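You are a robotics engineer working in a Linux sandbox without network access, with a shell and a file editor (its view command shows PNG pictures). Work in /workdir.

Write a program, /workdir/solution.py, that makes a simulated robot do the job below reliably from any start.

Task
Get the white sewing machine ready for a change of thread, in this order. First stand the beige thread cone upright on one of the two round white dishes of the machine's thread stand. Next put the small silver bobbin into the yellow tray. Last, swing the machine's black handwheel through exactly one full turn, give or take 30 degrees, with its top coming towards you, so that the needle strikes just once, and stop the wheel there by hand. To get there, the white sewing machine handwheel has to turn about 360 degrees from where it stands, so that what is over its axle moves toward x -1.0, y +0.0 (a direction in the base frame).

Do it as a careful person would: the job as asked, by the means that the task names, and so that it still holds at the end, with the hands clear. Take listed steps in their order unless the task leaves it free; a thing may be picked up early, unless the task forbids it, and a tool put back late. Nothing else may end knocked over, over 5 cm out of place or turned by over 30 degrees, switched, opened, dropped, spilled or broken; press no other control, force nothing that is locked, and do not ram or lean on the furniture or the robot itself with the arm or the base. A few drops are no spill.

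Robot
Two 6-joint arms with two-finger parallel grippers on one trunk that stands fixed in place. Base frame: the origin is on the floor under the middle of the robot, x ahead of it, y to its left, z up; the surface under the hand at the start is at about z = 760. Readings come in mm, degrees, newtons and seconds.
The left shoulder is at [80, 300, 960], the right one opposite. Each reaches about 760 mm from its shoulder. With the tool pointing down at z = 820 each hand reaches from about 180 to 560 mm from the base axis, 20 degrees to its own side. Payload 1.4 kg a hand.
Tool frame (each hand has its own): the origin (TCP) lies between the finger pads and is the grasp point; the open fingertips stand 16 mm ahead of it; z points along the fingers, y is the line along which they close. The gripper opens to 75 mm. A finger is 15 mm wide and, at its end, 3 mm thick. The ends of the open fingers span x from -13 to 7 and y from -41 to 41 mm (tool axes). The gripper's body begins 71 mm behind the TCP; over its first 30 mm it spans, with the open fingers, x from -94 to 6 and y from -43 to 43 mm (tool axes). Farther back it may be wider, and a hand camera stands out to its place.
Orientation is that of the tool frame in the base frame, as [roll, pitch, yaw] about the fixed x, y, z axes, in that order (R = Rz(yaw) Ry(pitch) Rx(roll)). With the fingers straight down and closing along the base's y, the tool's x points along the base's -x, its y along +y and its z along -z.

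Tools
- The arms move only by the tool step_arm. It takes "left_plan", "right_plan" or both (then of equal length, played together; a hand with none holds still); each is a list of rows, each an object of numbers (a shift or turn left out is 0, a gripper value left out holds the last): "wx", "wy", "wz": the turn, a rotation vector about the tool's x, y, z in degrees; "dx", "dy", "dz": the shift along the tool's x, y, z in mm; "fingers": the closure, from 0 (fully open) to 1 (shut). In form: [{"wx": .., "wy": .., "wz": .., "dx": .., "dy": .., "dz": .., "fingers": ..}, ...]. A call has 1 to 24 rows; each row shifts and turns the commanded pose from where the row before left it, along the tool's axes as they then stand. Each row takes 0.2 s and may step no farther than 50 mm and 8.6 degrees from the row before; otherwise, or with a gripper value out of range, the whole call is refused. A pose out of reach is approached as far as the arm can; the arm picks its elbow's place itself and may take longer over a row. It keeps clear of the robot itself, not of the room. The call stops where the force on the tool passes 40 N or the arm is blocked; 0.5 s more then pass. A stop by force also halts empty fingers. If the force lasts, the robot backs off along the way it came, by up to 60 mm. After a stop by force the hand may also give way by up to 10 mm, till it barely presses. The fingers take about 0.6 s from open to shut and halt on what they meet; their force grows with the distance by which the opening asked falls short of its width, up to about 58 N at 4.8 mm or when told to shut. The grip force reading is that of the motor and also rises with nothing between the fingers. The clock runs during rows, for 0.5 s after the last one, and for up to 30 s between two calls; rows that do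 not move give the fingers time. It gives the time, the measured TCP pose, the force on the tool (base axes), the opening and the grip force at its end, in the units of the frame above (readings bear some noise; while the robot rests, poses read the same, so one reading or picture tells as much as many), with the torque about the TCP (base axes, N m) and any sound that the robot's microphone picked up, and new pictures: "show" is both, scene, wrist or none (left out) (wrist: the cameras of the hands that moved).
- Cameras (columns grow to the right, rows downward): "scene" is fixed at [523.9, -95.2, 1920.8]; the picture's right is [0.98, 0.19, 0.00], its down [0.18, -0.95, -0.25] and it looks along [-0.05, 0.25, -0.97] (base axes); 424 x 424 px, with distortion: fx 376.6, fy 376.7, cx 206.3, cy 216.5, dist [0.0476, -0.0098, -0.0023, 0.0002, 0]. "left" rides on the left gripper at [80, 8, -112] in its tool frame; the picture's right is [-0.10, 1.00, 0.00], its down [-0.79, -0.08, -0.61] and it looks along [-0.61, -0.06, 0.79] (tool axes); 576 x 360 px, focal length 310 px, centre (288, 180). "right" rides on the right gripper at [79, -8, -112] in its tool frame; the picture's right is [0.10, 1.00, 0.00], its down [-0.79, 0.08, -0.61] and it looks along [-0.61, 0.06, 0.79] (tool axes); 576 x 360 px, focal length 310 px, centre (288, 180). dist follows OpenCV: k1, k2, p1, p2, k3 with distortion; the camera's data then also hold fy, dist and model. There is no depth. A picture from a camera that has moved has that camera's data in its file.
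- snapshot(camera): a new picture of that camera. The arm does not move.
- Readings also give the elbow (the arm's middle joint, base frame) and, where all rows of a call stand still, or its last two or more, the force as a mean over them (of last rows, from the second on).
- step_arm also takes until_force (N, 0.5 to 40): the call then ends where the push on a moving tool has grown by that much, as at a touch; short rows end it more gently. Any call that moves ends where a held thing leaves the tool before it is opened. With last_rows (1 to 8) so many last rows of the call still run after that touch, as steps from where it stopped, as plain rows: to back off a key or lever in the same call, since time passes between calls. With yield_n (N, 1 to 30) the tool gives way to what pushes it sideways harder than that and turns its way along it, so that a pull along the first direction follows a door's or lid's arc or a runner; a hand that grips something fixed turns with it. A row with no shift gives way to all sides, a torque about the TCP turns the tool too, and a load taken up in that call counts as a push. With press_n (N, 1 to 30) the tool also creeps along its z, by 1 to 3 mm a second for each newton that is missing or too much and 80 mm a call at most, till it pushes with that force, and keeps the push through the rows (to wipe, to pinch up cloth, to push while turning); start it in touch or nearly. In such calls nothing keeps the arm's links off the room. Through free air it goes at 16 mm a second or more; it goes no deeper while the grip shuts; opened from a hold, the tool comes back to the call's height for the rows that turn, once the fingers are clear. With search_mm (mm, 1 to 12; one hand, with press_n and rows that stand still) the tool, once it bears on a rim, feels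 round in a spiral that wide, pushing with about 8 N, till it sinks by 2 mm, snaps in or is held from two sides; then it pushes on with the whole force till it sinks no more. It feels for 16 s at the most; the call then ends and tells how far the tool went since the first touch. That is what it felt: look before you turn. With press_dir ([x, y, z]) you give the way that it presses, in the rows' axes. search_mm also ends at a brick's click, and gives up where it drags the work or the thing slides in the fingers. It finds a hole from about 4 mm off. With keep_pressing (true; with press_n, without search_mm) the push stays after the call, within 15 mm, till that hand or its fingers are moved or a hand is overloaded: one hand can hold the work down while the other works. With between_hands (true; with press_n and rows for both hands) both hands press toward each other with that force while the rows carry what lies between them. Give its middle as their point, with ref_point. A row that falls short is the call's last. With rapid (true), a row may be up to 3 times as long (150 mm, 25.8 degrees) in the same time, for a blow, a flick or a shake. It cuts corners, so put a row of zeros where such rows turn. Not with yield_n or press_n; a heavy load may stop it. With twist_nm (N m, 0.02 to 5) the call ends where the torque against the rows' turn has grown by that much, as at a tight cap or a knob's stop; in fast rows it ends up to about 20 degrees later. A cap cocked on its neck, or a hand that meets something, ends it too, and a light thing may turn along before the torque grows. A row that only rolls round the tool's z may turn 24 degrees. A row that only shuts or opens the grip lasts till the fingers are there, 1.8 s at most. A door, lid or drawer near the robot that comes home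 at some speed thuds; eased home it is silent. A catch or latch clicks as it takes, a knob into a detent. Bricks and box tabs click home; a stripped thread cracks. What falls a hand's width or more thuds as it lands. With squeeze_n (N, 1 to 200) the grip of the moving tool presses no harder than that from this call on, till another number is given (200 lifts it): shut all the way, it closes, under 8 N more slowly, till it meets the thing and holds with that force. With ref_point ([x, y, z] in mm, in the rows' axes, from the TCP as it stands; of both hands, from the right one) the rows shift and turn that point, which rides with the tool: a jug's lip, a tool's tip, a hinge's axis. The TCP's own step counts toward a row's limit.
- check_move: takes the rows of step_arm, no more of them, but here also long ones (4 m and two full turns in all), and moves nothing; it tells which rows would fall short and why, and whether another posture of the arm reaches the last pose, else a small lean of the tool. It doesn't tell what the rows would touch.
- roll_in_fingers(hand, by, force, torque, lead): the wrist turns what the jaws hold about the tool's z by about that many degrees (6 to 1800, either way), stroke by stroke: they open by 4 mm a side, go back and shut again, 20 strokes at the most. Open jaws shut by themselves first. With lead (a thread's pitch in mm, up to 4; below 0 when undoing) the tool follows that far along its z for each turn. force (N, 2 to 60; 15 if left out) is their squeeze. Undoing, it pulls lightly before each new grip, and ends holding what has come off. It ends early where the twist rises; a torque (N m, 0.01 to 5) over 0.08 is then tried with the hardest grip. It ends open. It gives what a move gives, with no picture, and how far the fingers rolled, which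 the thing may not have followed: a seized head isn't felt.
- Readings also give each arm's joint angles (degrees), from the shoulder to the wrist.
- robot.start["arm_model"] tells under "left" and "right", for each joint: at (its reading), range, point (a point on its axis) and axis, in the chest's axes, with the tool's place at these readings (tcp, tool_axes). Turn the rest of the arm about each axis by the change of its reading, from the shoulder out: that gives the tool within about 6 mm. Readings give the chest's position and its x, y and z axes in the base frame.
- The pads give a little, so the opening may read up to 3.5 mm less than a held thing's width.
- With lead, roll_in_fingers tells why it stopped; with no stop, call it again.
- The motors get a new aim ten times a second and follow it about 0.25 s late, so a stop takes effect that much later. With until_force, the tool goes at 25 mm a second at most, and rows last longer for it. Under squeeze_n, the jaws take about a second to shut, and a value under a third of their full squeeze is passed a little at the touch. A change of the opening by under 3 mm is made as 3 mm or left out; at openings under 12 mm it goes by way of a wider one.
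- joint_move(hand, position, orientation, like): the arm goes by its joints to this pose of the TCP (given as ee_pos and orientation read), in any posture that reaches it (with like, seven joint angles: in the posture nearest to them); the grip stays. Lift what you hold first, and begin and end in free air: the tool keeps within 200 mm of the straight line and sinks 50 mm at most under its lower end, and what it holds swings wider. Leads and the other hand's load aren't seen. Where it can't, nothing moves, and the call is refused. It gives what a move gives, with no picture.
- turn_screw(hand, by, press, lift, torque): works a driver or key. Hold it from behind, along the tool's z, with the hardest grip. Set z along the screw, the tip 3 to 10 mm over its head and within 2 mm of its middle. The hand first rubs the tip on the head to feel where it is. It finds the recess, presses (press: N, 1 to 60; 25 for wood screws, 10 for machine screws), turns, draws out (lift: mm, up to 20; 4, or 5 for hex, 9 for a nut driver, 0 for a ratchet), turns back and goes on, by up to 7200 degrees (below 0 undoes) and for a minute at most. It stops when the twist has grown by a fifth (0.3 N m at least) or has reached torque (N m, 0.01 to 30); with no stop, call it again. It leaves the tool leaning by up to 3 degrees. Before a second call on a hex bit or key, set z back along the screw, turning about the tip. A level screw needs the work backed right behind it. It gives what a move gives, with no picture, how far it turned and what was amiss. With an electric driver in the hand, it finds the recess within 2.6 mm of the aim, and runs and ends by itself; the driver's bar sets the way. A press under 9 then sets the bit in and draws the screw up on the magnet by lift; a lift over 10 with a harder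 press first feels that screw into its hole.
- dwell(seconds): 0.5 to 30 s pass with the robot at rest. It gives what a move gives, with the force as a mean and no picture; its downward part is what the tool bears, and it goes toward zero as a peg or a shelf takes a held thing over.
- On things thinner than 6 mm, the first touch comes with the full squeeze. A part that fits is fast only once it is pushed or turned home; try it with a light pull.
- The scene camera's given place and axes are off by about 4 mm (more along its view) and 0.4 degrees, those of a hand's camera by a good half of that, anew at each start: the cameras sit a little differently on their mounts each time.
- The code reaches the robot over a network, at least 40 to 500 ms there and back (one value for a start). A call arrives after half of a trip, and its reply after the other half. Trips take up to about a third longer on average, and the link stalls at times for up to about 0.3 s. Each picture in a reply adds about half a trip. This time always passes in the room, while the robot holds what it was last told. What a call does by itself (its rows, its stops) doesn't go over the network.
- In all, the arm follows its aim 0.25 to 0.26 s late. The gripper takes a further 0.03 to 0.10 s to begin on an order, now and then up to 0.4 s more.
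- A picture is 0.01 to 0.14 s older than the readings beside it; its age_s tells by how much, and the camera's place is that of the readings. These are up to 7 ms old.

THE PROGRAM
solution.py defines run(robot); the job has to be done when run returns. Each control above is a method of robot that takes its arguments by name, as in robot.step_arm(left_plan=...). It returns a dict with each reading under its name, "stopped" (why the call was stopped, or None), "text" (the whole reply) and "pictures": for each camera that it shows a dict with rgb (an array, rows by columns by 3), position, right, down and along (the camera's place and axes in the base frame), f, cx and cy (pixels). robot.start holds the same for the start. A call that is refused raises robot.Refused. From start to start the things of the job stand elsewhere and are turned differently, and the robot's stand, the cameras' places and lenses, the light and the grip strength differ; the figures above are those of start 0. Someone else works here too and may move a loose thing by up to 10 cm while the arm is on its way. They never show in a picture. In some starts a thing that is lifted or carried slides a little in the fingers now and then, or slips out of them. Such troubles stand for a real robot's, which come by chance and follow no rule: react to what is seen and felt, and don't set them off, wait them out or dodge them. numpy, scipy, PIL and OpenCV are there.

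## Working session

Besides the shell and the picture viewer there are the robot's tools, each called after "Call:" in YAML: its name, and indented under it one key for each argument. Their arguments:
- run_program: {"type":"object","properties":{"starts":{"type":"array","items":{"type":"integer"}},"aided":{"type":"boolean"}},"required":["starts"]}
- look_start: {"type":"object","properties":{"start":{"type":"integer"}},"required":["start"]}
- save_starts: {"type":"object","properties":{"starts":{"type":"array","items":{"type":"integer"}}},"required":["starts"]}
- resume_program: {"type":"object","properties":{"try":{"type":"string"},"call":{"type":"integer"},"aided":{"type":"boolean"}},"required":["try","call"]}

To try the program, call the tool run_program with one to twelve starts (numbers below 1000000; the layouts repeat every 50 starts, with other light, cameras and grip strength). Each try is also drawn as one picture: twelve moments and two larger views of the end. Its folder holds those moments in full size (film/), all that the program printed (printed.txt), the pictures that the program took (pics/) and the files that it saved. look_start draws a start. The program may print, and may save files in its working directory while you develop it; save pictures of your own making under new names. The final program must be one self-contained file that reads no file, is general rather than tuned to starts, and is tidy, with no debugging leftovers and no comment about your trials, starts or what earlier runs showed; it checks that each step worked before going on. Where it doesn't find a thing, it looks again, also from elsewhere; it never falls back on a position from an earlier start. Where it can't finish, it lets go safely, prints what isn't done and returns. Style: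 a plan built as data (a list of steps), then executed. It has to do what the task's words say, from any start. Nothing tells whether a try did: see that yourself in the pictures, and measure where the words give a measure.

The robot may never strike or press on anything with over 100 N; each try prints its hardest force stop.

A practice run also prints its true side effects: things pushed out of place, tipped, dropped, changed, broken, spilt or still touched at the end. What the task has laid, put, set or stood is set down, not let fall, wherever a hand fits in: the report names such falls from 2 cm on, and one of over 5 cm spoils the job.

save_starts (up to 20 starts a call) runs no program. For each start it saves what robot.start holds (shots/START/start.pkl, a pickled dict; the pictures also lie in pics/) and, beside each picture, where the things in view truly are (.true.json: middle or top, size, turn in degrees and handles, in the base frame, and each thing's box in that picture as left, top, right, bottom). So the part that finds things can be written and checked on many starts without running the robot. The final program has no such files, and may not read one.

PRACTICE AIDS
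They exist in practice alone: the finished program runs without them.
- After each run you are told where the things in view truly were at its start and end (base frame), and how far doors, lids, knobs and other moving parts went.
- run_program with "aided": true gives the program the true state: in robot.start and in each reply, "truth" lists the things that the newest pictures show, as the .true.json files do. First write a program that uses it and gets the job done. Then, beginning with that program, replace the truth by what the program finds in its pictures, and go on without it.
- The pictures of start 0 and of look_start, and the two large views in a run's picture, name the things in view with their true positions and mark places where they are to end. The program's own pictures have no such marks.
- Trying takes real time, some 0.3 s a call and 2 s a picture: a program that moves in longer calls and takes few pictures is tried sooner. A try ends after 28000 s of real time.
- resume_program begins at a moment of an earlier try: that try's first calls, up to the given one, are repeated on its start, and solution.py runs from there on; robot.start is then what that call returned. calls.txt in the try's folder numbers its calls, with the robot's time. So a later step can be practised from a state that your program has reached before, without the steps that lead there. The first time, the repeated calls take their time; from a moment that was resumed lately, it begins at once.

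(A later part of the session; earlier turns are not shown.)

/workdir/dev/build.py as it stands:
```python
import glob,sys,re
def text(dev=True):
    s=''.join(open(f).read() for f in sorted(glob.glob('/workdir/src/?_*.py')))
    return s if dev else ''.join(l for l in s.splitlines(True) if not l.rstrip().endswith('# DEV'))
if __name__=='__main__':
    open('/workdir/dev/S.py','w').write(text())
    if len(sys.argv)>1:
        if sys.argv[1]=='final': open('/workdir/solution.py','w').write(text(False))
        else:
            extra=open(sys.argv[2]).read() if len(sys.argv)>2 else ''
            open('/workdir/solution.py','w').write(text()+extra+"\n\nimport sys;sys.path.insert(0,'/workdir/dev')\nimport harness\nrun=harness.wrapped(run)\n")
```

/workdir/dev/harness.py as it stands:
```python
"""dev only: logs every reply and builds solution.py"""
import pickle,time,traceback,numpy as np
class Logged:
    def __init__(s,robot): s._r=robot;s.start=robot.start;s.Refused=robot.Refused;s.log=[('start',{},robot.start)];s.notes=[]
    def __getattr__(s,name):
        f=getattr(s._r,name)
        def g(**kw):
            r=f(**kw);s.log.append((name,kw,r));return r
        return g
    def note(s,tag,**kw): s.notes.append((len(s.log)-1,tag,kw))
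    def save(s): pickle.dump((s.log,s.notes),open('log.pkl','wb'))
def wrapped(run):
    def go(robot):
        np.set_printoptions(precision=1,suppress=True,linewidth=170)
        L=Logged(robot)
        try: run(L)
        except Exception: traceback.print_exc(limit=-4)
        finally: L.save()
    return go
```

Call:
resume_program:
  try: "038_start1042"
  call: 22
  aided: true

```text
start 1042: the program ran to its end; ended at 140 s after 57 calls; force stops 0; side effects: none; picture: runs/042_start1042/film.png
truly, at the start (base frame, mm): thread cone middle [568.0, 187.0, 853.0], turned 109.0 degrees; white sewing machine thread stand top [765.0, 80.0, 966.0], turned -90.0 degrees; bobbin middle [380.0, 166.0, 785.0], turned -50.0 degrees; finished tray top [327.0, 414.0, 783.0], turned 79.0 degrees; white sewing machine handwheel middle [535.0, 251.0, 1005.0], turned to -0.0 degrees (shut 0.0, open 360.0); oil can middle [500.0, -300.0, 853.0], turned 130.0 degrees; thread cone middle [380.0, -170.0, 845.0], turned 177.0 degrees; parts tray middle [327.0, 414.0, 789.0], turned 79.0 degrees; white sewing machine reverse lever middle [457.0, 348.0, 855.0], turned to 0.0 degrees (shut 0.0, open 30.0); white sewing machine stitch dial middle [465.0, 335.0, 930.0], turned to 90.0 degrees (shut 0.0, open 180.0); notepad middle [420.0, -440.0, 764.0], turned 100.0 degrees; seam tape roll middle [550.0, -180.0, 766.0], turned 90.0 degrees; white sewing machine table power switch middle [275.0, 170.0, 685.0], turned to 0.0 degrees (shut 0.0, open 90.0); thread cone middle [680.0, -320.0, 833.0], turned -179.0 degrees; thread cone middle [700.0, -200.0, 833.0], turned 27.0 degrees; white sewing machine bobbin cover middle [535.0, 553.0, 799.0], slid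 to 0.0 (shut 0.0, open 70.0)
truly, at the end (base frame, mm): thread cone middle [769.0, 170.0, 1039.0], turned 60.0 degrees; white sewing machine thread stand top [765.0, 80.0, 966.0], turned -90.0 degrees; bobbin middle [380.0, 166.0, 785.0], turned -50.0 degrees; finished tray top [327.0, 414.0, 783.0], turned 79.0 degrees; white sewing machine handwheel middle [535.0, 251.0, 1005.0], turned to -0.0 degrees (shut 0.0, open 360.0); parts tray middle [327.0, 414.0, 789.0], turned 79.0 degrees; white sewing machine stitch dial middle [465.0, 335.0, 930.0], turned to 90.0 degrees (shut 0.0, open 180.0); thread cone middle [380.0, -170.0, 845.0], turned 177.0 degrees; white sewing machine reverse lever middle [457.0, 348.0, 855.0], turned to 0.0 degrees (shut 0.0, open 30.0); oil can middle [500.0, -300.0, 853.0], turned 130.0 degrees; notepad middle [420.0, -440.0, 764.0], turned 100.0 degrees; seam tape roll middle [550.0, -180.0, 766.0], turned 90.0 degrees
truly, parts that move: white sewing machine handwheel turns from 0 (shut) to 360 (open) degrees: -0 at the start, -0 to -0 on the way, -0 at the end; white sewing machine reverse lever turns from 0 (shut) to 30 (open) degrees: 0 at the start, 0 to 0 on the way, 0 at the end; white sewing machine stitch dial turns from 0 (shut) to 180 (open) degrees: 90 at the start, 90 to 90 on the way, 90 at the end; white sewing machine table power switch turns from 0 (shut) to 90 (open) degrees: 0 at the start, 0 to 0 on the way, 0 at the end; white sewing machine bobbin cover slides from 0 (shut) to 70 (open) mm: 0 at the start, 0 to 0 on the way, 0 at the end
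opening 37.1 [575.3 189.1 925.5] 15.527302560354107
after back off None [[  1.   -0.    0.  565.6]
 [  0.    1.   -0.  183.7]
 [ -0.    0.    1.  780. ]
 [  0.    0.    0.    1. ]]
['pick up the bobbin', 'lay the bobbin in the tray', 'turn the handwheel once']
```

```bash
cd /workdir && python dev/build.py final && cp solution.py dev/final_043.py && cp -r src dev/src_v5 && python - <<'EOF'
import ast,re,collections
s=open('solution.py').read();t=ast.parse(s)
names=collections.Counter(n.id for n in ast.walk(t) if isinstance(n,ast.Name) and isinstance(n.ctx,ast.Load))
attrs=collections.Counter(n.attr for n in ast.walk(t) if isinstance(n,ast.Attribute) and isinstance(n.ctx,ast.Load))
for n in ast.walk(t):
    if isinstance(n,(ast.FunctionDef,ast.ClassDef)) and not names[n.name] and not attrs[n.name] and not n.name.startswith('__'): print('unused def',n.name)
for n in t.body:
    if isinstance(n,ast.Assign):
        for x in ast.walk(n):
            if isinstance(x,ast.Name) and isinstance(x.ctx,ast.Store) and not names[x.id]: print('unused const',x.id)
for f in ast.walk(t):
    if isinstance(f,ast.FunctionDef):
        loads={n.id for n in ast.walk(f) if isinstance(n,ast.Name) and isinstance(n.ctx,ast.Load)}
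        st={n.id for n in ast.walk(f) if isinstance(n,ast.Name) and isinstance(n.ctx,ast.Store)}|{a.arg for a in f.args.args}
        u=st-loads-{'_','self'}
        if u: print(f.name,u)
print(len(s.splitlines()),max(map(len,s.splitlines())))
print(re.findall(r'.*(?:DEV|note\(|truth|open\(|pickle|start \d).*',s))
EOF
```

```text
unused const _
outline {'renew'}
1792 134
[]
```

Call:
run_program:
  starts: [1142,1101,1103,1106,1108,1113,1115,1116,1121,1127,1131,1149]

```text
start 1142: the program ran to its end; ended at 272 s after 159 calls; force stops 0; side effects: none; picture: runs/043_start1142/film.png
truly, at the start (base frame, mm): thread cone middle [568.0, 187.0, 853.0], turned 109.0 degrees; white sewing machine thread stand top [765.0, 80.0, 966.0], turned -90.0 degrees; bobbin middle [380.0, 166.0, 785.0], turned -50.0 degrees; finished tray top [327.0, 414.0, 783.0], turned 79.0 degrees; white sewing machine handwheel middle [535.0, 251.0, 1005.0], turned to -0.0 degrees (shut 0.0, open 360.0); oil can middle [500.0, -300.0, 853.0], turned 130.0 degrees; thread cone middle [380.0, -170.0, 845.0], turned 177.0 degrees; parts tray middle [327.0, 414.0, 789.0], turned 79.0 degrees; white sewing machine reverse lever middle [457.0, 348.0, 855.0], turned to 0.0 degrees (shut 0.0, open 30.0); white sewing machine stitch dial middle [465.0, 335.0, 930.0], turned to 90.0 degrees (shut 0.0, open 180.0); notepad middle [420.0, -440.0, 764.0], turned 100.0 degrees; seam tape roll middle [550.0, -180.0, 766.0], turned 90.0 degrees; white sewing machine table power switch middle [275.0, 170.0, 685.0], turned to 0.0 degrees (shut 0.0, open 90.0); thread cone middle [680.0, -320.0, 833.0], turned -179.0 degrees; thread cone middle [700.0, -200.0, 833.0],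 turned 27.0 degrees; white sewing machine bobbin cover middle [535.0, 553.0, 799.0], slid to 0.0 (shut 0.0, open 70.0)
truly, at the end (base frame, mm): thread cone middle [767.0, 170.0, 1039.0], turned 64.0 degrees; white sewing machine thread stand top [765.0, 80.0, 966.0], turned -90.0 degrees; bobbin middle [321.0, 412.0, 789.0], turned -45.0 degrees; finished tray top [327.0, 413.0, 783.0], turned 79.0 degrees; white sewing machine handwheel middle [535.0, 251.0, 1005.0], turned to 364.4 degrees (shut 0.0, open 360.0); parts tray middle [327.0, 413.0, 789.0], turned 79.0 degrees; white sewing machine stitch dial middle [465.0, 335.0, 930.0], turned to 90.0 degrees (shut 0.0, open 180.0); thread cone middle [380.0, -170.0, 845.0], turned 177.0 degrees; white sewing machine reverse lever middle [457.0, 348.0, 855.0], turned to 0.0 degrees (shut 0.0, open 30.0); oil can middle [500.0, -300.0, 853.0], turned 130.0 degrees; notepad middle [420.0, -440.0, 764.0], turned 100.0 degrees; seam tape roll middle [550.0, -180.0, 766.0], turned 90.0 degrees; white sewing machine bobbin cover middle [535.0, 553.0, 799.0], slid to 0.0 (shut 0.0, open 70.0); white sewing machine table power switch middle [275.0, 170.0, 685.0], turned to 0.0 degrees (shut 0.0, open 90.0)
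truly, parts that move: white sewing machine handwheel turns from 0 (shut) to 360 (open) degrees: -0 at the start, -0 to 364.4 on the way, 364.4 at the end; white sewing machine reverse lever turns from 0 (shut) to 30 (open) degrees: 0 at the start, 0 to 0 on the way, 0 at the end; white sewing machine stitch dial turns from 0 (shut) to 180 (open) degrees: 90 at the start, 90 to 90 on the way, 90 at the end; white sewing machine table power switch turns from 0 (shut) to 90 (open) degrees: 0 at the start, 0 to 0 on the way, 0 at the end; white sewing machine bobbin cover slides from 0 (shut) to 70 (open) mm: 0 at the start, 0 to 0 on the way, 0 at the end
turn the handwheel once: stopped in row 9 (right hand): the arm was blocked (hand on something outside); the commanded pose is now the measured one
Done.

start 1101: the program ran to its end; ended at 232 s after 142 calls; force stops 0; side effects: none; picture: runs/043_start1101/film.png
truly, at the start (base frame, mm): thread cone middle [484.0, -125.0, 853.0], turned 68.0 degrees; white sewing machine thread stand top [715.0, -70.0, 966.0], turned -90.0 degrees; bobbin middle [336.0, 5.0, 785.0], turned 83.0 degrees; finished tray top [277.0, 237.0, 783.0], turned -113.0 degrees; white sewing machine handwheel middle [485.0, 101.0, 1005.0], turned to -0.0 degrees (shut 0.0, open 360.0); thread cone middle [330.0, -320.0, 845.0], turned 177.0 degrees; oil can middle [450.0, -450.0, 853.0], turned 130.0 degrees; seam tape roll middle [500.0, -330.0, 766.0], turned 90.0 degrees; parts tray middle [277.0, 237.0, 789.0], turned -113.0 degrees; white sewing machine bobbin cover middle [485.0, 403.0, 799.0], slid to 0.0 (shut 0.0, open 70.0); white sewing machine reverse lever middle [407.0, 198.0, 855.0], turned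 to 0.0 degrees (shut 0.0, open 30.0); white sewing machine stitch dial middle [415.0, 185.0, 930.0], turned to 90.0 degrees (shut 0.0, open 180.0); white sewing machine foot lifter middle [446.0, 565.0, 912.0], turned to -0.0 degrees (shut 0.0, open 60.0); thread cone middle [650.0, -350.0, 833.0], turned 27.0 degrees; thread cone middle [630.0, -470.0, 833.0], turned -179.0 degrees; cross screwdriver middle [670.0, -265.0, 772.0], turned -180.0 degrees
truly, at the end (base frame, mm): thread cone middle [725.0, -159.0, 1039.0], turned 87.0 degrees; white sewing machine thread stand top [715.0, -70.0, 966.0], turned -90.0 degrees; bobbin middle [270.0, 234.0, 789.0], turned 77.0 degrees; finished tray top [272.0, 233.0, 783.0], turned -112.0 degrees; white sewing machine handwheel middle [485.0, 101.0, 1005.0], turned to 365.5 degrees (shut 0.0, open 360.0); thread cone middle [330.0, -320.0, 845.0], turned 177.0 degrees; oil can middle [450.0, -450.0, 853.0], turned 130.0 degrees; white sewing machine foot lifter middle [446.0, 565.0, 912.0], turned to -0.0 degrees (shut 0.0, open 60.0); seam tape roll middle [500.0, -330.0, 766.0], turned 90.0 degrees; parts tray middle [272.0, 233.0, 789.0], turned -112.0 degrees; notepad middle [370.0, -590.0, 764.0], turned 100.0 degrees; white sewing machine stitch dial middle [415.0, 185.0, 930.0], turned to 90.0 degrees (shut 0.0, open 180.0); white sewing machine reverse lever middle [407.0, 198.0, 855.0], turned to 0.0 degrees (shut 0.0, open 30.0); thread cone middle [650.0, -350.0, 833.0], turned 27.0 degrees; thread cone middle [630.0, -470.0, 833.0], turned -179.0 degrees
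truly, parts that move: white sewing machine handwheel turns from 0 (shut) to 360 (open) degrees: -0 at the start, -0 to 365.5 on the way, 365.5 at the end; white sewing machine bobbin cover slides from 0 (shut) to 70 (open) mm: 0 at the start, 0 to 0 on the way, 0 at the end; white sewing machine reverse lever turns from 0 (shut) to 30 (open) degrees: 0 at the start, 0 to 0 on the way, 0 at the end; white sewing machine stitch dial turns from 0 (shut) to 180 (open) degrees: 90 at the start, 90 to 90 on the way, 90 at the end; white sewing machine foot lifter turns from 0 (shut) to 60 (open) degrees: -0 at the start, -0 to -0 on the way, -0 at the end; white sewing machine table power switch turns from 0 (shut) to 90 (open) degrees: 0 at the start, 0 to 0 on the way, 0 at the end
Done.

start 1103: the program ran to its end; ended at 241 s after 134 calls; force stops 0; side effects: none; picture: runs/043_start1103/film.png
truly, at the start (base frame, mm): thread cone middle [559.0, 17.0, 853.0], turned 39.0 degrees; white sewing machine thread stand top [765.0, 80.0, 966.0], turned -90.0 degrees; bobbin middle [373.0, 164.0, 785.0], turned -171.0 degrees; finished tray top [325.0, 267.0, 783.0], turned 90.0 degrees; white sewing machine handwheel middle [535.0, 251.0, 1005.0], turned to -0.0 degrees (shut 0.0, open 360.0); parts tray middle [325.0, 267.0, 789.0], turned 90.0 degrees; oil can middle [500.0, -300.0, 853.0], turned 130.0 degrees; thread cone middle [380.0, -170.0, 845.0], turned 177.0 degrees; white sewing machine reverse lever middle [457.0, 348.0, 855.0], turned to 0.0 degrees (shut 0.0, open 30.0); white sewing machine stitch dial middle [465.0, 335.0, 930.0], turned to 90.0 degrees (shut 0.0, open 180.0); notepad middle [420.0, -440.0, 764.0],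 turned 100.0 degrees; seam tape roll middle [550.0, -180.0, 766.0], turned 90.0 degrees; white sewing machine table power switch middle [275.0, 170.0, 685.0], turned to 0.0 degrees (shut 0.0, open 90.0); thread cone middle [680.0, -320.0, 833.0], turned -179.0 degrees; thread cone middle [700.0, -200.0, 833.0], turned 27.0 degrees; white sewing machine bobbin cover middle [535.0, 553.0, 799.0], slid to 0.0 (shut 0.0, open 70.0)
truly, at the end (base frame, mm): thread cone middle [778.0, 159.0, 1039.0], turned 70.0 degrees; white sewing machine thread stand top [765.0, 80.0, 966.0], turned -90.0 degrees; bobbin middle [322.0, 268.0, 789.0], turned -141.0 degrees; finished tray top [325.0, 267.0, 783.0], turned 90.0 degrees; white sewing machine handwheel middle [535.0, 251.0, 1005.0], turned to 363.0 degrees (shut 0.0, open 360.0); white sewing machine stitch dial middle [465.0, 335.0, 930.0], turned to 90.0 degrees (shut 0.0, open 180.0); white sewing machine reverse lever middle [457.0, 348.0, 855.0], turned to 0.0 degrees (shut 0.0, open 30.0); parts tray middle [325.0, 267.0, 789.0], turned 90.0 degrees; thread cone middle [380.0, -170.0, 845.0], turned 177.0 degrees; oil can middle [500.0, -300.0, 853.0], turned 130.0 degrees; notepad middle [420.0, -440.0, 764.0], turned 100.0 degrees; white sewing machine table power switch middle [275.0, 170.0, 685.0], turned to 0.0 degrees (shut 0.0, open 90.0); seam tape roll middle [550.0, -180.0, 766.0], turned 90.0 degrees
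truly, parts that move: white sewing machine handwheel turns from 0 (shut) to 360 (open) degrees: -0 at the start, -0 to 363 on the way, 363 at the end; white sewing machine reverse lever turns from 0 (shut) to 30 (open) degrees: 0 at the start, 0 to 0 on the way, 0 at the end; white sewing machine stitch dial turns from 0 (shut) to 180 (open) degrees: 90 at the start, 90 to 90 on the way, 90 at the end; white sewing machine table power switch turns from 0 (shut) to 90 (open) degrees: 0 at the start, 0 to 0 on the way, 0 at the end; white sewing machine bobbin cover slides from 0 (shut) to 70 (open) mm: 0 at the start, 0 to 0 on the way, 0 at the end
Done.

start 1106: the program ran to its end; ended at 206 s after 138 calls; force stops 0; side effects: none; picture: runs/043_start1106/film.png
truly, at the start (base frame, mm): thread cone middle [498.0, -106.0, 853.0], turned -73.0 degrees; white sewing machine thread stand top [765.0, -220.0, 966.0], turned -90.0 degrees; bobbin middle [353.0, -250.0, 785.0], turned 6.0 degrees; finished tray top [335.0, 92.0, 783.0], turned -80.0 degrees; white sewing machine handwheel middle [535.0, -49.0, 1005.0], turned to -0.0 degrees (shut 0.0, open 360.0); thread cone middle [380.0, -470.0, 845.0], turned 177.0 degrees; parts tray middle [335.0, 92.0, 789.0], turned -80.0 degrees; white sewing machine bobbin cover middle [535.0, 253.0, 799.0], slid to 0.0 (shut 0.0, open 70.0); white sewing machine presser foot middle [543.0, 360.0, 831.0], slid to -0.0 (shut 0.0, open 18.0); seam tape roll middle [550.0, -480.0, 766.0], turned 90.0 degrees; white sewing machine table power switch middle [275.0, -130.0, 685.0], turned to 0.0 degrees (shut 0.0, open 90.0); white sewing machine reverse lever middle [457.0, 48.0, 855.0], turned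 to 0.0 degrees (shut 0.0, open 30.0); oil can middle [500.0, -600.0, 853.0], turned 130.0 degrees; white sewing machine stitch dial middle [465.0, 35.0, 930.0], turned to 90.0 degrees (shut 0.0, open 180.0); thread cone middle [700.0, -500.0, 833.0], turned 27.0 degrees; cross screwdriver middle [720.0, -415.0, 772.0], turned -180.0 degrees
truly, at the end (base frame, mm): thread cone middle [754.0, -302.0, 1039.0], turned -109.0 degrees; white sewing machine thread stand top [765.0, -220.0, 966.0], turned -90.0 degrees; bobbin middle [333.0, 103.0, 789.0], turned 5.0 degrees; finished tray top [334.0, 99.0, 783.0], turned -80.0 degrees; white sewing machine handwheel middle [535.0, -49.0, 1005.0], turned to 357.8 degrees (shut 0.0, open 360.0); thread cone middle [380.0, -470.0, 845.0], turned 177.0 degrees; white sewing machine foot lifter middle [496.0, 415.0, 912.0], turned to -0.0 degrees (shut 0.0, open 60.0); parts tray middle [334.0, 99.0, 789.0], turned -80.0 degrees; white sewing machine presser foot middle [543.0, 360.0, 831.0], slid to -0.0 (shut 0.0, open 18.0); white sewing machine bobbin cover middle [535.0, 253.0, 799.0], slid to 0.0 (shut 0.0, open 70.0); white sewing machine stitch dial middle [465.0, 35.0, 930.0], turned to 90.0 degrees (shut 0.0, open 180.0); oil can middle [500.0, -600.0, 853.0], turned 130.0 degrees; white sewing machine reverse lever middle [457.0, 48.0, 855.0], turned to 0.0 degrees (shut 0.0, open 30.0); seam tape roll middle [550.0, -480.0, 766.0], turned 90.0 degrees; white sewing machine table power switch middle [275.0, -130.0, 685.0], turned to 0.0 degrees (shut 0.0, open 90.0)
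truly, parts that move: white sewing machine handwheel turns from 0 (shut) to 360 (open) degrees: -0 at the start, -0 to 357.8 on the way, 357.8 at the end; white sewing machine bobbin cover slides from 0 (shut) to 70 (open) mm: 0 at the start, 0 to 0 on the way, 0 at the end; white sewing machine presser foot slides from 0 (shut) to 18 (open) mm: -0 at the start, -0 to -0 on the way, -0 at the end; white sewing machine table power switch turns from 0 (shut) to 90 (open) degrees: 0 at the start, 0 to 0 on the way, 0 at the end; white sewing machine reverse lever turns from 0 (shut) to 30 (open) degrees: 0 at the start, 0 to 0 on the way, 0 at the end; white sewing machine stitch dial turns from 0 (shut) to 180 (open) degrees: 90 at the start, 90 to 90 on the way, 90 at the end; white sewing machine foot lifter turns from 0 (shut) to 60 (open) degrees: -0 at the start, -0 to -0 on the way, -0 at the end
Done.

start 1108: the program ran to its end; ended at 253 s after 188 calls; force stops 0; side effects: none; picture: runs/043_start1108/film.png
truly, at the start (base frame, mm): thread cone middle [636.0, -85.0, 853.0], turned -117.0 degrees; white sewing machine thread stand top [739.0, -343.0, 966.0], turned -135.0 degrees; bobbin middle [542.0, -103.0, 785.0], turned -1.0 degrees; finished tray top [630.0, 168.0, 783.0], turned -152.0 degrees; white sewing machine handwheel middle [697.0, -60.0, 1005.0], turned to -0.0 degrees (shut 0.0, open 360.0); thread cone middle [290.0, -247.0, 845.0], turned 132.0 degrees; seam tape roll middle [403.0, -375.0, 766.0], turned 45.0 degrees; oil can middle [283.0, -425.0, 853.0], turned 85.0 degrees; thread cone middle [495.0, -495.0, 833.0], turned -18.0 degrees; cross screwdriver middle [569.0, -449.0, 772.0], turned 135.0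 degrees; thread cone middle [396.0, -566.0, 833.0], turned 136.0 degrees; parts tray middle [630.0, 168.0, 789.0], turned -152.0 degrees; white sewing machine table power switch middle [456.0, 67.0, 685.0], turned to 0.0 degrees (shut 0.0, open 90.0); thread cone middle [615.0, -615.0, 845.0], turned 172.0 degrees; white sewing machine reverse lever middle [711.0, 64.0, 855.0], turned to 0.0 degrees (shut 0.0, open 30.0); white sewing machine stitch dial middle [707.0, 50.0, 930.0], turned to 90.0 degrees (shut 0.0, open 180.0)
truly, at the end (base frame, mm): thread cone middle [682.0, -402.0, 1039.0], turned -127.0 degrees; white sewing machine thread stand top [739.0, -343.0, 966.0], turned -135.0 degrees; bobbin middle [631.0, 176.0, 789.0], turned -16.0 degrees; finished tray top [635.0, 166.0, 783.0], turned -152.0 degrees; white sewing machine handwheel middle [697.0, -60.0, 1005.0], turned to 362.6 degrees (shut 0.0, open 360.0); thread cone middle [290.0, -247.0, 845.0], turned 132.0 degrees; oil can middle [283.0, -425.0, 853.0], turned 85.0 degrees; seam tape roll middle [403.0, -375.0, 766.0], turned 45.0 degrees; notepad middle [127.0, -467.0, 764.0], turned 55.0 degrees; thread cone middle [396.0, -566.0, 833.0], turned 136.0 degrees; thread cone middle [495.0, -495.0, 833.0], turned -18.0 degrees; cross screwdriver middle [569.0, -449.0, 772.0], turned 135.0 degrees; tape measure middle [290.0, -700.0, 793.0], turned 75.0 degrees
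truly, parts that move: white sewing machine handwheel turns from 0 (shut) to 360 (open) degrees: -0 at the start, -0 to 362.6 on the way, 362.6 at the end; white sewing machine table power switch turns from 0 (shut) to 90 (open) degrees: 0 at the start, 0 to 0 on the way, 0 at the end; white sewing machine reverse lever turns from 0 (shut) to 30 (open) degrees: 0 at the start, 0 to 0 on the way, 0 at the end; white sewing machine stitch dial turns from 0 (shut) to 180 (open) degrees: 90 at the start, 90 to 90 on the way, 90 at the end; white sewing machine foot lifter turns from 0 (shut) to 60 (open) degrees: -0 at the start, -0 to -0 on the way, -0 at the end; white sewing machine bobbin cover slides from 0 (shut) to 70 (open) mm: 0 at the start, 0 to 0 on the way, 0 at the end
lay the bobbin in the tray: the tray is not where it seemed to be
lay the bobbin in the tray: the tray is not where it seemed to be
lay the bobbin in the tray: the tray is not where it seemed to be
lay the bobbin in the tray: the tray is not where it seemed to be
Done.

start 1113: the program ran to its end; ended at 216 s after 135 calls; force stops 0; side effects: none; picture: runs/043_start1113/film.png
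truly, at the start (base frame, mm): thread cone middle [593.0, -137.0, 853.0], turned -176.0 degrees; white sewing machine thread stand top [715.0, -120.0, 966.0], turned -90.0 degrees; bobbin middle [315.0, -181.0, 785.0], turned -84.0 degrees; finished tray top [300.0, 136.0, 783.0], turned 97.0 degrees; white sewing machine handwheel middle [485.0, 51.0, 1005.0], turned to -0.0 degrees (shut 0.0, open 360.0); thread cone middle [330.0, -370.0, 845.0], turned 177.0 degrees; seam tape roll middle [500.0, -380.0, 766.0], turned 90.0 degrees; oil can middle [450.0, -500.0, 853.0], turned 130.0 degrees; white sewing machine foot lifter middle [446.0, 515.0, 912.0], turned to -0.0 degrees (shut 0.0, open 60.0); white sewing machine bobbin cover middle [485.0, 353.0, 799.0], slid to 0.0 (shut 0.0, open 70.0); white sewing machine presser foot middle [493.0, 460.0, 831.0], slid to -0.0 (shut 0.0, open 18.0); white sewing machine reverse lever middle [407.0, 148.0, 855.0], turned to 0.0 degrees (shut 0.0, open 30.0); parts tray middle [300.0, 136.0, 789.0], turned 97.0 degrees; white sewing machine stitch dial middle [415.0, 135.0, 930.0], turned to 90.0 degrees (shut 0.0, open 180.0); thread cone middle [650.0, -400.0, 833.0], turned 27.0 degrees; cross screwdriver middle [670.0, -315.0, 772.0], turned -180.0 degrees
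truly, at the end (base frame, mm): thread cone middle [717.0, -205.0, 1039.0], turned -176.0 degrees; white sewing machine thread stand top [715.0, -120.0, 966.0], turned -90.0 degrees; bobbin middle [297.0, 136.0, 789.0], turned -106.0 degrees; finished tray top [300.0, 136.0, 783.0], turned 97.0 degrees; white sewing machine handwheel middle [485.0, 51.0, 1005.0], turned to 367.0 degrees (shut 0.0, open 360.0); thread cone middle [330.0, -370.0, 845.0], turned 177.0 degrees; white sewing machine foot lifter middle [446.0, 515.0, 912.0], turned to -0.0 degrees (shut 0.0, open 60.0); oil can middle [450.0, -500.0, 853.0], turned 130.0 degrees; white sewing machine presser foot middle [493.0, 460.0, 831.0], slid to -0.0 (shut 0.0, open 18.0); white sewing machine bobbin cover middle [485.0, 353.0, 799.0], slid to 0.0 (shut 0.0, open 70.0); white sewing machine stitch dial middle [415.0, 135.0, 930.0], turned to 90.0 degrees (shut 0.0, open 180.0); seam tape roll middle [500.0, -380.0, 766.0], turned 90.0 degrees; white sewing machine reverse lever middle [407.0, 148.0, 855.0], turned to 0.0 degrees (shut 0.0, open 30.0); parts tray middle [300.0, 136.0, 789.0], turned 97.0 degrees; notepad middle [370.0, -640.0, 764.0], turned 100.0 degrees; thread cone middle [650.0, -400.0, 833.0], turned 27.0 degrees
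truly, parts that move: white sewing machine handwheel turns from 0 (shut) to 360 (open) degrees: -0 at the start, -0 to 367 on the way, 367 at the end; white sewing machine foot lifter turns from 0 (shut) to 60 (open) degrees: -0 at the start, -0 to -0 on the way, -0 at the end; white sewing machine bobbin cover slides from 0 (shut) to 70 (open) mm: 0 at the start, 0 to 0 on the way, 0 at the end; white sewing machine presser foot slides from 0 (shut) to 18 (open) mm: -0 at the start, -0 to -0 on the way, -0 at the end; white sewing machine reverse lever turns from 0 (shut) to 30 (open) degrees: 0 at the start, 0 to 0 on the way, 0 at the end; white sewing machine stitch dial turns from 0 (shut) to 180 (open) degrees: 90 at the start, 90 to 90 on the way, 90 at the end; white sewing machine table power switch turns from 0 (shut) to 90 (open) degrees: 0 at the start, 0 to 0 on the way, 0 at the end
Done.

start 1115: the program ran to its end; ended at 222 s after 137 calls; force stops 0; side effects: none; picture: runs/043_start1115/film.png
truly, at the start (base frame, mm): thread cone middle [437.0, -217.0, 853.0], turned 150.0 degrees; white sewing machine thread stand top [715.0, -270.0, 966.0], turned -90.0 degrees; bobbin middle [341.0, -212.0, 785.0], turned 144.0 degrees; finished tray top [281.0, -65.0, 783.0], turned -115.0 degrees; white sewing machine handwheel middle [485.0, -99.0, 1005.0], turned to -0.0 degrees (shut 0.0, open 360.0); white sewing machine foot lifter middle [446.0, 365.0, 912.0], turned to -0.0 degrees (shut 0.0, open 60.0); white sewing machine presser foot middle [493.0, 310.0, 831.0], slid to -0.0 (shut 0.0, open 18.0); thread cone middle [330.0, -520.0, 845.0], turned 177.0 degrees; white sewing machine bobbin cover middle [485.0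, 203.0, 799.0], slid to 0.0 (shut 0.0, open 70.0); seam tape roll middle [500.0, -530.0, 766.0], turned 90.0 degrees; parts tray middle [281.0, -65.0, 789.0], turned -115.0 degrees; white sewing machine stitch dial middle [415.0, -15.0, 930.0], turned to 90.0 degrees (shut 0.0, open 180.0); white sewing machine table power switch middle [225.0, -180.0, 685.0], turned to 0.0 degrees (shut 0.0, open 90.0); white sewing machine reverse lever middle [407.0, -2.0, 855.0], turned to 0.0 degrees (shut 0.0, open 30.0); oil can middle [450.0, -650.0, 853.0], turned 130.0 degrees; cross screwdriver middle [670.0, -465.0, 772.0], turned -180.0 degrees
truly, at the end (base frame, mm): thread cone middle [718.0, -180.0, 1039.0], turned -170.0 degrees; white sewing machine thread stand top [715.0, -270.0, 966.0], turned -90.0 degrees; bobbin middle [286.0, -65.0, 789.0], turned -90.0 degrees; finished tray top [283.0, -63.0, 783.0], turned -115.0 degrees; white sewing machine handwheel middle [485.0, -99.0, 1005.0], turned to 358.9 degrees (shut 0.0, open 360.0); white sewing machine foot lifter middle [446.0, 365.0, 912.0], turned to -0.0 degrees (shut 0.0, open 60.0); thread cone middle [330.0, -520.0, 845.0], turned 177.0 degrees; white sewing machine presser foot middle [493.0, 310.0, 831.0], slid to -0.0 (shut 0.0, open 18.0); white sewing machine bobbin cover middle [485.0, 203.0, 799.0], slid to 0.0 (shut 0.0, open 70.0); oil can middle [450.0, -650.0, 853.0], turned 130.0 degrees; seam tape roll middle [500.0, -530.0, 766.0], turned 90.0 degrees; white sewing machine stitch dial middle [415.0, -15.0, 930.0], turned to 90.0 degrees (shut 0.0, open 180.0); white sewing machine reverse lever middle [407.0, -2.0, 855.0], turned to 0.0 degrees (shut 0.0, open 30.0); white sewing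 machine table power switch middle [225.0, -180.0, 685.0], turned to 0.0 degrees (shut 0.0, open 90.0); parts tray middle [283.0, -63.0, 789.0], turned -115.0 degrees
truly, parts that move: white sewing machine handwheel turns from 0 (shut) to 360 (open) degrees: -0 at the start, -0 to 358.9 on the way, 358.9 at the end; white sewing machine foot lifter turns from 0 (shut) to 60 (open) degrees: -0 at the start, -0 to -0 on the way, -0 at the end; white sewing machine presser foot slides from 0 (shut) to 18 (open) mm: -0 at the start, -0 to -0 on the way, -0 at the end; white sewing machine bobbin cover slides from 0 (shut) to 70 (open) mm: 0 at the start, 0 to 0 on the way, 0 at the end; white sewing machine stitch dial turns from 0 (shut) to 180 (open) degrees: 90 at the start, 90 to 90 on the way, 90 at the end; white sewing machine table power switch turns from 0 (shut) to 90 (open) degrees: 0 at the start, 0 to 0 on the way, 0 at the end; white sewing machine reverse lever turns from 0 (shut) to 30 (open) degrees: 0 at the start, 0 to 0 on the way, 0 at the end
Done.

start 1116: the program ran to its end; ended at 202 s after 128 calls; force stops 0; side effects: none; picture: runs/043_start1116/film.png
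truly, at the start (base frame, mm): thread cone middle [542.0, 197.0, 853.0], turned -10.0 degrees; white sewing machine thread stand top [765.0, 180.0, 966.0], turned -90.0 degrees; bobbin middle [290.0, 135.0, 785.0], turned 68.0 degrees; finished tray top [330.0, 467.0, 783.0], turned 109.0 degrees; white sewing machine handwheel middle [535.0, 351.0, 1005.0], turned to -0.0 degrees (shut 0.0, open 360.0); notepad middle [420.0, -340.0, 764.0], turned 100.0 degrees; white sewing machine stitch dial middle [465.0, 435.0, 930.0], turned to 90.0 degrees (shut 0.0, open 180.0); white sewing machine reverse lever middle [457.0, 448.0, 855.0], turned to 0.0 degrees (shut 0.0, open 30.0); oil can middle [500.0, -200.0, 853.0], turned 130.0 degrees; parts tray middle [330.0, 467.0, 789.0], turned 109.0 degrees; thread cone middle [380.0, -70.0, 845.0], turned 177.0 degrees; seam tape roll middle [550.0, -80.0, 766.0], turned 90.0 degrees; thread cone middle [680.0, -220.0, 833.0], turned -179.0 degrees; thread cone middle [700.0, -100.0, 833.0], turned 27.0 degrees; cardboard core middle [560.0, -580.0, 660.0], turned 90.0 degrees; needle box middle [820.0, -290.0, 855.0], turned 104.0 degrees
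truly, at the end (base frame, mm): thread cone middle [774.0, 84.0, 1039.0], turned -31.0 degrees; white sewing machine thread stand top [765.0, 180.0, 966.0], turned -90.0 degrees; bobbin middle [326.0, 471.0, 789.0], turned 135.0 degrees; finished tray top [327.0, 470.0, 783.0], turned 108.0 degrees; white sewing machine handwheel middle [535.0, 351.0, 1005.0], turned to 361.2 degrees (shut 0.0, open 360.0); white sewing machine stitch dial middle [465.0, 435.0, 930.0], turned to 90.0 degrees (shut 0.0, open 180.0); white sewing machine reverse lever middle [457.0, 448.0, 855.0], turned to 0.0 degrees (shut 0.0, open 30.0); parts tray middle [327.0, 470.0, 789.0], turned 108.0 degrees; notepad middle [420.0, -340.0, 764.0], turned 100.0 degrees; oil can middle [500.0, -200.0, 853.0], turned 130.0 degrees; thread cone middle [380.0, -70.0, 845.0], turned 177.0 degrees
truly, parts that move: white sewing machine handwheel turns from 0 (shut) to 360 (open) degrees: -0 at the start, -0 to 361.2 on the way, 361.2 at the end; white sewing machine stitch dial turns from 0 (shut) to 180 (open) degrees: 90 at the start, 90 to 90 on the way, 90 at the end; white sewing machine reverse lever turns from 0 (shut) to 30 (open) degrees: 0 at the start, 0 to 0 on the way, 0 at the end; white sewing machine bobbin cover slides from 0 (shut) to 70 (open) mm: 0 at the start, 0 to 0 on the way, 0 at the end
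Done.

start 1121: the program ran to its end; ended at 287 s after 153 calls; force stops 0; side effects: none; picture: runs/043_start1121/film.png
truly, at the start (base frame, mm): thread cone middle [491.0, 63.0, 853.0], turned -105.0 degrees; white sewing machine thread stand top [715.0, -70.0, 966.0], turned -90.0 degrees; bobbin middle [341.0, -25.0, 785.0], turned 155.0 degrees; finished tray top [279.0, 92.0, 783.0], turned -102.0 degrees; white sewing machine handwheel middle [485.0, 101.0, 1005.0], turned to -0.0 degrees (shut 0.0, open 360.0); thread cone middle [330.0, -320.0, 845.0], turned 177.0 degrees; oil can middle [450.0, -450.0, 853.0], turned 130.0 degrees; seam tape roll middle [500.0, -330.0, 766.0], turned 90.0 degrees; white sewing machine bobbin cover middle [485.0, 403.0, 799.0], slid to 0.0 (shut 0.0, open 70.0); white sewing machine reverse lever middle [407.0, 198.0, 855.0], turned to 0.0 degrees (shut 0.0, open 30.0); white sewing machine stitch dial middle [415.0, 185.0, 930.0], turned to 90.0 degrees (shut 0.0, open 180.0); white sewing machine foot lifter middle [446.0, 565.0, 912.0], turned to -0.0 degrees (shut 0.0, open 60.0); thread cone middle [650.0, -350.0, 833.0], turned 27.0 degrees; thread cone middle [630.0, -470.0, 833.0], turned -179.0 degrees; parts tray middle [279.0, 92.0, 789.0], turned -102.0 degrees; cross screwdriver middle [670.0, -265.0, 772.0], turned -180.0 degrees
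truly, at the end (base frame, mm): thread cone middle [708.0, -151.0, 1039.0], turned -155.0 degrees; white sewing machine thread stand top [715.0, -70.0, 966.0], turned -90.0 degrees; bobbin middle [284.0, 103.0, 789.0], turned -91.0 degrees; finished tray top [282.0, 96.0, 783.0], turned -102.0 degrees; white sewing machine handwheel middle [485.0, 101.0, 1005.0], turned to 359.7 degrees (shut 0.0, open 360.0); thread cone middle [330.0, -320.0, 845.0], turned 177.0 degrees; oil can middle [450.0, -450.0, 853.0], turned 130.0 degrees; white sewing machine foot lifter middle [446.0, 565.0, 912.0], turned to -0.0 degrees (shut 0.0, open 60.0); seam tape roll middle [500.0, -330.0, 766.0], turned 90.0 degrees; notepad middle [370.0, -590.0, 764.0], turned 100.0 degrees; white sewing machine stitch dial middle [415.0, 185.0, 930.0], turned to 90.0 degrees (shut 0.0, open 180.0); white sewing machine bobbin cover middle [485.0, 403.0, 799.0], slid to 0.0 (shut 0.0, open 70.0); white sewing machine reverse lever middle [407.0, 198.0, 855.0], turned to 0.0 degrees (shut 0.0, open 30.0); thread cone middle [650.0, -350.0, 833.0], turned 27.0 degrees; thread cone middle [630.0, -470.0, 833.0], turned -179.0 degrees
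truly, parts that move: white sewing machine handwheel turns from 0 (shut) to 360 (open) degrees: -0 at the start, -0 to 359.7 on the way, 359.7 at the end; white sewing machine bobbin cover slides from 0 (shut) to 70 (open) mm: 0 at the start, 0 to 0 on the way, 0 at the end; white sewing machine reverse lever turns from 0 (shut) to 30 (open) degrees: 0 at the start, 0 to 0 on the way, 0 at the end; white sewing machine stitch dial turns from 0 (shut) to 180 (open) degrees: 90 at the start, 90 to 90 on the way, 90 at the end; white sewing machine foot lifter turns from 0 (shut) to 60 (open) degrees: -0 at the start, -0 to -0 on the way, -0 at the end; white sewing machine table power switch turns from 0 (shut) to 90 (open) degrees: 0 at the start, 0 to 0 on the way, 0 at the end; white sewing machine presser foot slides from 0 (shut) to 18 (open) mm: -0 at the start, -0 to -0 on the way, -0 at the end
pick up the bobbin: the bobbin is not where it seemed to be
Done.

start 1127: the program ran to its end; ended at 253 s after 164 calls; force stops 0; side effects: none; picture: runs/043_start1127/film.png
truly, at the start (base frame, mm): thread cone middle [602.0, -213.0, 853.0], turned 93.0 degrees; white sewing machine thread stand top [765.0, -220.0, 966.0], turned -90.0 degrees; bobbin middle [447.0, -170.0, 785.0], turned 178.0 degrees; finished tray top [340.0, -20.0, 783.0], turned 90.0 degrees; white sewing machine handwheel middle [535.0, -49.0, 1005.0], turned to -0.0 degrees (shut 0.0, open 360.0); thread cone middle [380.0, -470.0, 845.0], turned 177.0 degrees; white sewing machine foot lifter middle [496.0, 415.0, 912.0], turned to -0.0 degrees (shut 0.0, open 60.0); white sewing machine bobbin cover middle [535.0, 253.0, 799.0], slid to 0.0 (shut 0.0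, open 70.0); seam tape roll middle [550.0, -480.0, 766.0], turned 90.0 degrees; white sewing machine table power switch middle [275.0, -130.0, 685.0], turned to 0.0 degrees (shut 0.0, open 90.0); white sewing machine reverse lever middle [457.0, 48.0, 855.0], turned to 0.0 degrees (shut 0.0, open 30.0); parts tray middle [340.0, -20.0, 789.0], turned 90.0 degrees; oil can middle [500.0, -600.0, 853.0], turned 130.0 degrees; white sewing machine stitch dial middle [465.0, 35.0, 930.0], turned to 90.0 degrees (shut 0.0, open 180.0); thread cone middle [700.0, -500.0, 833.0], turned 27.0 degrees; cross screwdriver middle [720.0, -415.0, 772.0], turned -180.0 degrees
truly, at the end (base frame, mm): thread cone middle [781.0, -305.0, 1039.0], turned 76.0 degrees; white sewing machine thread stand top [765.0, -220.0, 966.0], turned -90.0 degrees; bobbin middle [338.0, -22.0, 789.0], turned 163.0 degrees; finished tray top [340.0, -20.0, 783.0], turned 90.0 degrees; white sewing machine handwheel middle [535.0, -49.0, 1005.0], turned to 364.3 degrees (shut 0.0, open 360.0); thread cone middle [380.0, -470.0, 845.0], turned 177.0 degrees; white sewing machine foot lifter middle [496.0, 415.0, 912.0], turned to -0.0 degrees (shut 0.0, open 60.0); oil can middle [500.0, -600.0, 853.0], turned 130.0 degrees; white sewing machine bobbin cover middle [535.0, 253.0, 799.0], slid to 0.0 (shut 0.0, open 70.0); seam tape roll middle [550.0, -480.0, 766.0], turned 90.0 degrees
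truly, parts that move: white sewing machine handwheel turns from 0 (shut) to 360 (open) degrees: -0 at the start, -0 to 364.3 on the way, 364.3 at the end; white sewing machine foot lifter turns from 0 (shut) to 60 (open) degrees: -0 at the start, -0 to -0 on the way, -0 at the end; white sewing machine bobbin cover slides from 0 (shut) to 70 (open) mm: 0 at the start, 0 to 0 on the way, 0 at the end; white sewing machine table power switch turns from 0 (shut) to 90 (open) degrees: 0 at the start, 0 to 0 on the way, 0 at the end; white sewing machine reverse lever turns from 0 (shut) to 30 (open) degrees: 0 at the start, 0 to 0 on the way, 0 at the end; white sewing machine stitch dial turns from 0 (shut) to 180 (open) degrees: 90 at the start, 90 to 90 on the way, 90 at the end; white sewing machine presser foot slides from 0 (shut) to 18 (open) mm: -0 at the start, -0 to -0 on the way, -0 at the end
stand the cone on a dish: stopped in row 8 (right hand): the held thing left the tool; the commanded pose is now the measured one
Done.

start 1131: the program ran to its end; ended at 196 s after 126 calls; force stops 0; side effects: none; picture: runs/043_start1131/film.png
truly, at the start (base frame, mm): thread cone middle [566.0, -251.0, 853.0], turned -92.0 degrees; white sewing machine thread stand top [739.0, -343.0, 966.0], turned -135.0 degrees; bobbin middle [460.0, -114.0, 785.0], turned 99.0 degrees; finished tray top [581.0, 112.0, 783.0], turned -131.0 degrees; white sewing machine handwheel middle [697.0, -60.0, 1005.0], turned to -0.0 degrees (shut 0.0, open 360.0); thread cone middle [290.0, -247.0, 845.0], turned 132.0 degrees; seam tape roll middle [403.0, -375.0, 766.0], turned 45.0 degrees; oil can middle [283.0, -425.0, 853.0], turned 85.0 degrees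; thread cone middle [495.0, -495.0, 833.0], turned -18.0 degrees; cross screwdriver middle [569.0, -449.0, 772.0], turned 135.0 degrees; thread cone middle [396.0, -566.0, 833.0], turned 136.0 degrees; parts tray middle [581.0, 112.0, 789.0], turned -131.0 degrees; white sewing machine table power switch middle [456.0, 67.0, 685.0], turned to 0.0 degrees (shut 0.0, open 90.0); notepad middle [127.0, -467.0, 764.0], turned 55.0 degrees; thread cone middle [615.0, -615.0, 845.0], turned 172.0 degrees; white sewing machine reverse lever middle [711.0, 64.0, 855.0], turned to 0.0 degrees (shut 0.0, open 30.0)
truly, at the end (base frame, mm): thread cone middle [692.0, -411.0, 1039.0], turned -62.0 degrees; white sewing machine thread stand top [739.0, -343.0, 966.0], turned -135.0 degrees; bobbin middle [591.0, 112.0, 789.0], turned 111.0 degrees; finished tray top [581.0, 112.0, 783.0], turned -131.0 degrees; white sewing machine handwheel middle [697.0, -60.0, 1005.0], turned to 361.0 degrees (shut 0.0, open 360.0); thread cone middle [290.0, -247.0, 845.0], turned 132.0 degrees; oil can middle [283.0, -425.0, 853.0], turned 85.0 degrees; seam tape roll middle [403.0, -375.0, 766.0], turned 45.0 degrees; notepad middle [127.0, -467.0, 764.0], turned 55.0 degrees; thread cone middle [396.0, -566.0, 833.0], turned 136.0 degrees; thread cone middle [495.0, -495.0, 833.0], turned -18.0 degrees; cross screwdriver middle [569.0, -449.0, 772.0], turned 135.0 degrees; tape measure middle [290.0, -700.0, 793.0], turned 75.0 degrees
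truly, parts that move: white sewing machine handwheel turns from 0 (shut) to 360 (open) degrees: -0 at the start, -0 to 361 on the way, 361 at the end; white sewing machine table power switch turns from 0 (shut) to 90 (open) degrees: 0 at the start, 0 to 0 on the way, 0 at the end; white sewing machine reverse lever turns from 0 (shut) to 30 (open) degrees: 0 at the start, 0 to 0 on the way, 0 at the end; white sewing machine stitch dial turns from 0 (shut) to 180 (open) degrees: 90 at the start, 90 to 90 on the way, 90 at the end; white sewing machine bobbin cover slides from 0 (shut) to 70 (open) mm: 0 at the start, 0 to 0 on the way, 0 at the end
Done.

start 1149: the program ran to its end; ended at 218 s after 131 calls; force stops 0; side effects: none; picture: runs/043_start1149/film.png
truly, at the start (base frame, mm): thread cone middle [507.0, -545.0, 853.0], turned -69.0 degrees; white sewing machine thread stand top [380.0, -765.0, 966.0], turned -180.0 degrees; bobbin middle [413.0, -394.0, 785.0], turned -41.0 degrees; finished tray top [553.0, -350.0, 783.0], turned 1.0 degrees; white sewing machine handwheel middle [551.0, -535.0, 1005.0], turned to -0.0 degrees (shut 0.0, open 360.0); thread cone middle [100.0, -700.0, 833.0], turned -63.0 degrees; cross screwdriver middle [185.0, -720.0, 772.0], turned 90.0 degrees; seam tape roll middle [120.0, -550.0, 766.0], turned 0.0 degrees; thread cone middle [-20.0, -680.0, 833.0], turned 91.0 degrees; oil can middle [0.0, -500.0, 853.0], turned 40.0 degrees; thread cone middle [100.0, -870.0, 845.0], turned 127.0 degrees; thread cone middle [303.0, -388.0, 802.0], turned 90.0 degrees; needle box middle [-90.0, -820.0, 855.0], turned 14.0 degrees; tape measure middle [-190.0, -700.0, 793.0], turned 30.0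 degrees; notepad middle [-140.0, -420.0, 764.0], turned 10.0 degrees; thread cone middle [210.0, -1060.0, 793.0], turned -150.0 degrees
truly, at the end (base frame, mm): thread cone middle [292.0, -779.0, 1039.0], turned -112.0 degrees; white sewing machine thread stand top [380.0, -765.0, 966.0], turned -180.0 degrees; bobbin middle [549.0, -345.0, 789.0], turned -101.0 degrees; finished tray top [552.0, -350.0, 783.0], turned 1.0 degrees; white sewing machine handwheel middle [551.0, -535.0, 1005.0], turned to 358.9 degrees (shut 0.0, open 360.0); oil can middle [0.0, -500.0, 853.0], turned 40.0 degrees; thread cone middle [303.0, -388.0, 802.0], turned 90.0 degrees; seam tape roll middle [120.0, -550.0, 766.0], turned 0.0 degrees; thread cone middle [100.0, -700.0, 833.0], turned -63.0 degrees; thread cone middle [-20.0, -680.0, 833.0], turned 91.0 degrees; cross screwdriver middle [185.0, -720.0, 772.0], turned 90.0 degrees; notepad middle [-140.0, -420.0, 764.0], turned 10.0 degrees; thread cone middle [100.0, -870.0, 845.0], turned 127.0 degrees
truly, parts that move: white sewing machine handwheel turns from 0 (shut) to 360 (open) degrees: -0 at the start, -0 to 358.9 on the way, 358.9 at the end; white sewing machine stitch dial turns from 0 (shut) to 180 (open) degrees: 90 at the start, 90 to 90 on the way, 90 at the end; white sewing machine reverse lever turns from 0 (shut) to 30 (open) degrees: 0 at the start, 0 to 0 on the way, 0 at the end; white sewing machine table power switch turns from 0 (shut) to 90 (open) degrees: 0 at the start, 0 to 0 on the way, 0 at the end; white sewing machine bobbin cover slides from 0 (shut) to 70 (open) mm: 0 at the start, 0 to 0 on the way, 0 at the end
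Done.
```

```bash
cd /workdir && ls runs/043_start1108 runs/043_start1108/pics | tr '\n' ' ' | cut -c1-3000; echo; grep -n snapshot runs/043_start1108/calls.txt | tr '\n' ' ' | cut -c1-2500
```

```text
runs/043_start1108: calls.txt film film.png pics printed.txt solution.py  runs/043_start1108/pics: 000_left.json 000_left.png 000_right.json 000_right.png 000_scene.json 000_scene.png 001_scene.json 001_scene.png 005_scene.json 005_scene.png 009_scene.json 009_scene.png 012_right.json 012_right.png 017_right.json 017_right.png 019_right.json 019_right.png 024_right.json 024_right.png 029_right.json 029_right.png 034_right.json 034_right.png 047_right.json 047_right.png 050_scene.json 050_scene.png 055_left.json 055_left.png 059_left.json 059_left.png 069_left.json 069_left.png 076_left.json 076_left.png 079_left.json 079_left.png 084_scene.json 084_scene.png 085_scene.json 085_scene.png 088_left.json 088_left.png 094_left.json 094_left.png 099_scene.json 099_scene.png 100_scene.json 100_scene.png 104_left.json 104_left.png 109_left.json 109_left.png 113_scene.json 113_scene.png 114_scene.json 114_scene.png 117_left.json 117_left.png 121_left.json 121_left.png 126_scene.json 126_scene.png 127_scene.json 127_scene.png 131_left.json 131_left.png 135_left.json 135_left.png 150_left.json 150_left.png 152_scene.json 152_scene.png 156_right.json 156_right.png 159_right.json 159_right.png 162_right.json 162_right.png 165_right.json 165_right.png 167_right.json 167_right.png 169_right.json 169_right.png 171_right.json 171_right.png 173_right.json 173_right.png 176_right.json 176_right.png 178_right.json 178_right.png 180_right.json 180_right.png 182_right.json 182_right.png 184_right.json 184_right.png 187_right.json 187_right.png 189_right.json 189_right.png 191_right.json 191_right.png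 193_right.json 193_right.png 195_right.json 195_right.png 197_right.json 197_right.png 200_right.json 200_right.png 202_right.json 202_right.png 204_right.json 204_right.png 206_right.json 206_right.png 213_right.json 213_right.png 215_scene.json 215_scene.png 

1:1 0.1 s snapshot 4:4 12.2 s snapshot 7:7 19.6 s snapshot 10:10 21.6 s snapshot 14:14 26.7 s snapshot 16:16 29.6 s snapshot 20:20 33.9 s snapshot 24:24 38.3 s snapshot 28:28 48.2 s snapshot 39:39 62.0 s snapshot 41:41 66.3 s snapshot 45:45 74.4 s snapshot 48:48 78.4 s snapshot 57:57 87.5 s snapshot 62:62 98.2 s snapshot 65:65 101.8 s snapshot 69:69 107.3 s snapshot 70:70 107.6 s snapshot 73:73 109.9 s snapshot 78:78 115.5 s snapshot 82:82 121.1 s snapshot 83:83 121.4 s snapshot 87:87 124.5 s snapshot 91:91 129.4 s snapshot 95:95 135.1 s snapshot 96:96 135.4 s snapshot 99:99 137.6 s snapshot 103:103 142.4 s snapshot 107:107 148.0 s snapshot 108:108 148.4 s snapshot 112:112 151.5 s snapshot 116:116 156.0 s snapshot 129:129 169.2 s snapshot 131:131 174.3 s snapshot 134:134 187.1 s snapshot 137:137 190.7 s snapshot 140:140 194.3 s snapshot 142:142 197.5 s snapshot 144:144 199.9 s snapshot 146:146 202.1 s snapshot 148:148 204.2 s snapshot 150:150 206.4 s snapshot 152:152 208.6 s snapshot 154:154 210.8 s snapshot 156:156 213.0 s snapshot 158:158 215.2 s snapshot 160:160 217.9 s snapshot 162:162 220.3 s snapshot 164:164 222.7 s snapshot 166:166 224.9 s snapshot 168:168 227.0 s snapshot 170:170 229.4 s snapshot 172:172 231.8 s snapshot 174:174 233.4 s snapshot 176:176 234.8 s snapshot 178:178 236.1 s snapshot 180:180 237.5 s snapshot 186:186 245.9 s snapshot 188:188 252.7 s snapshot 
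```

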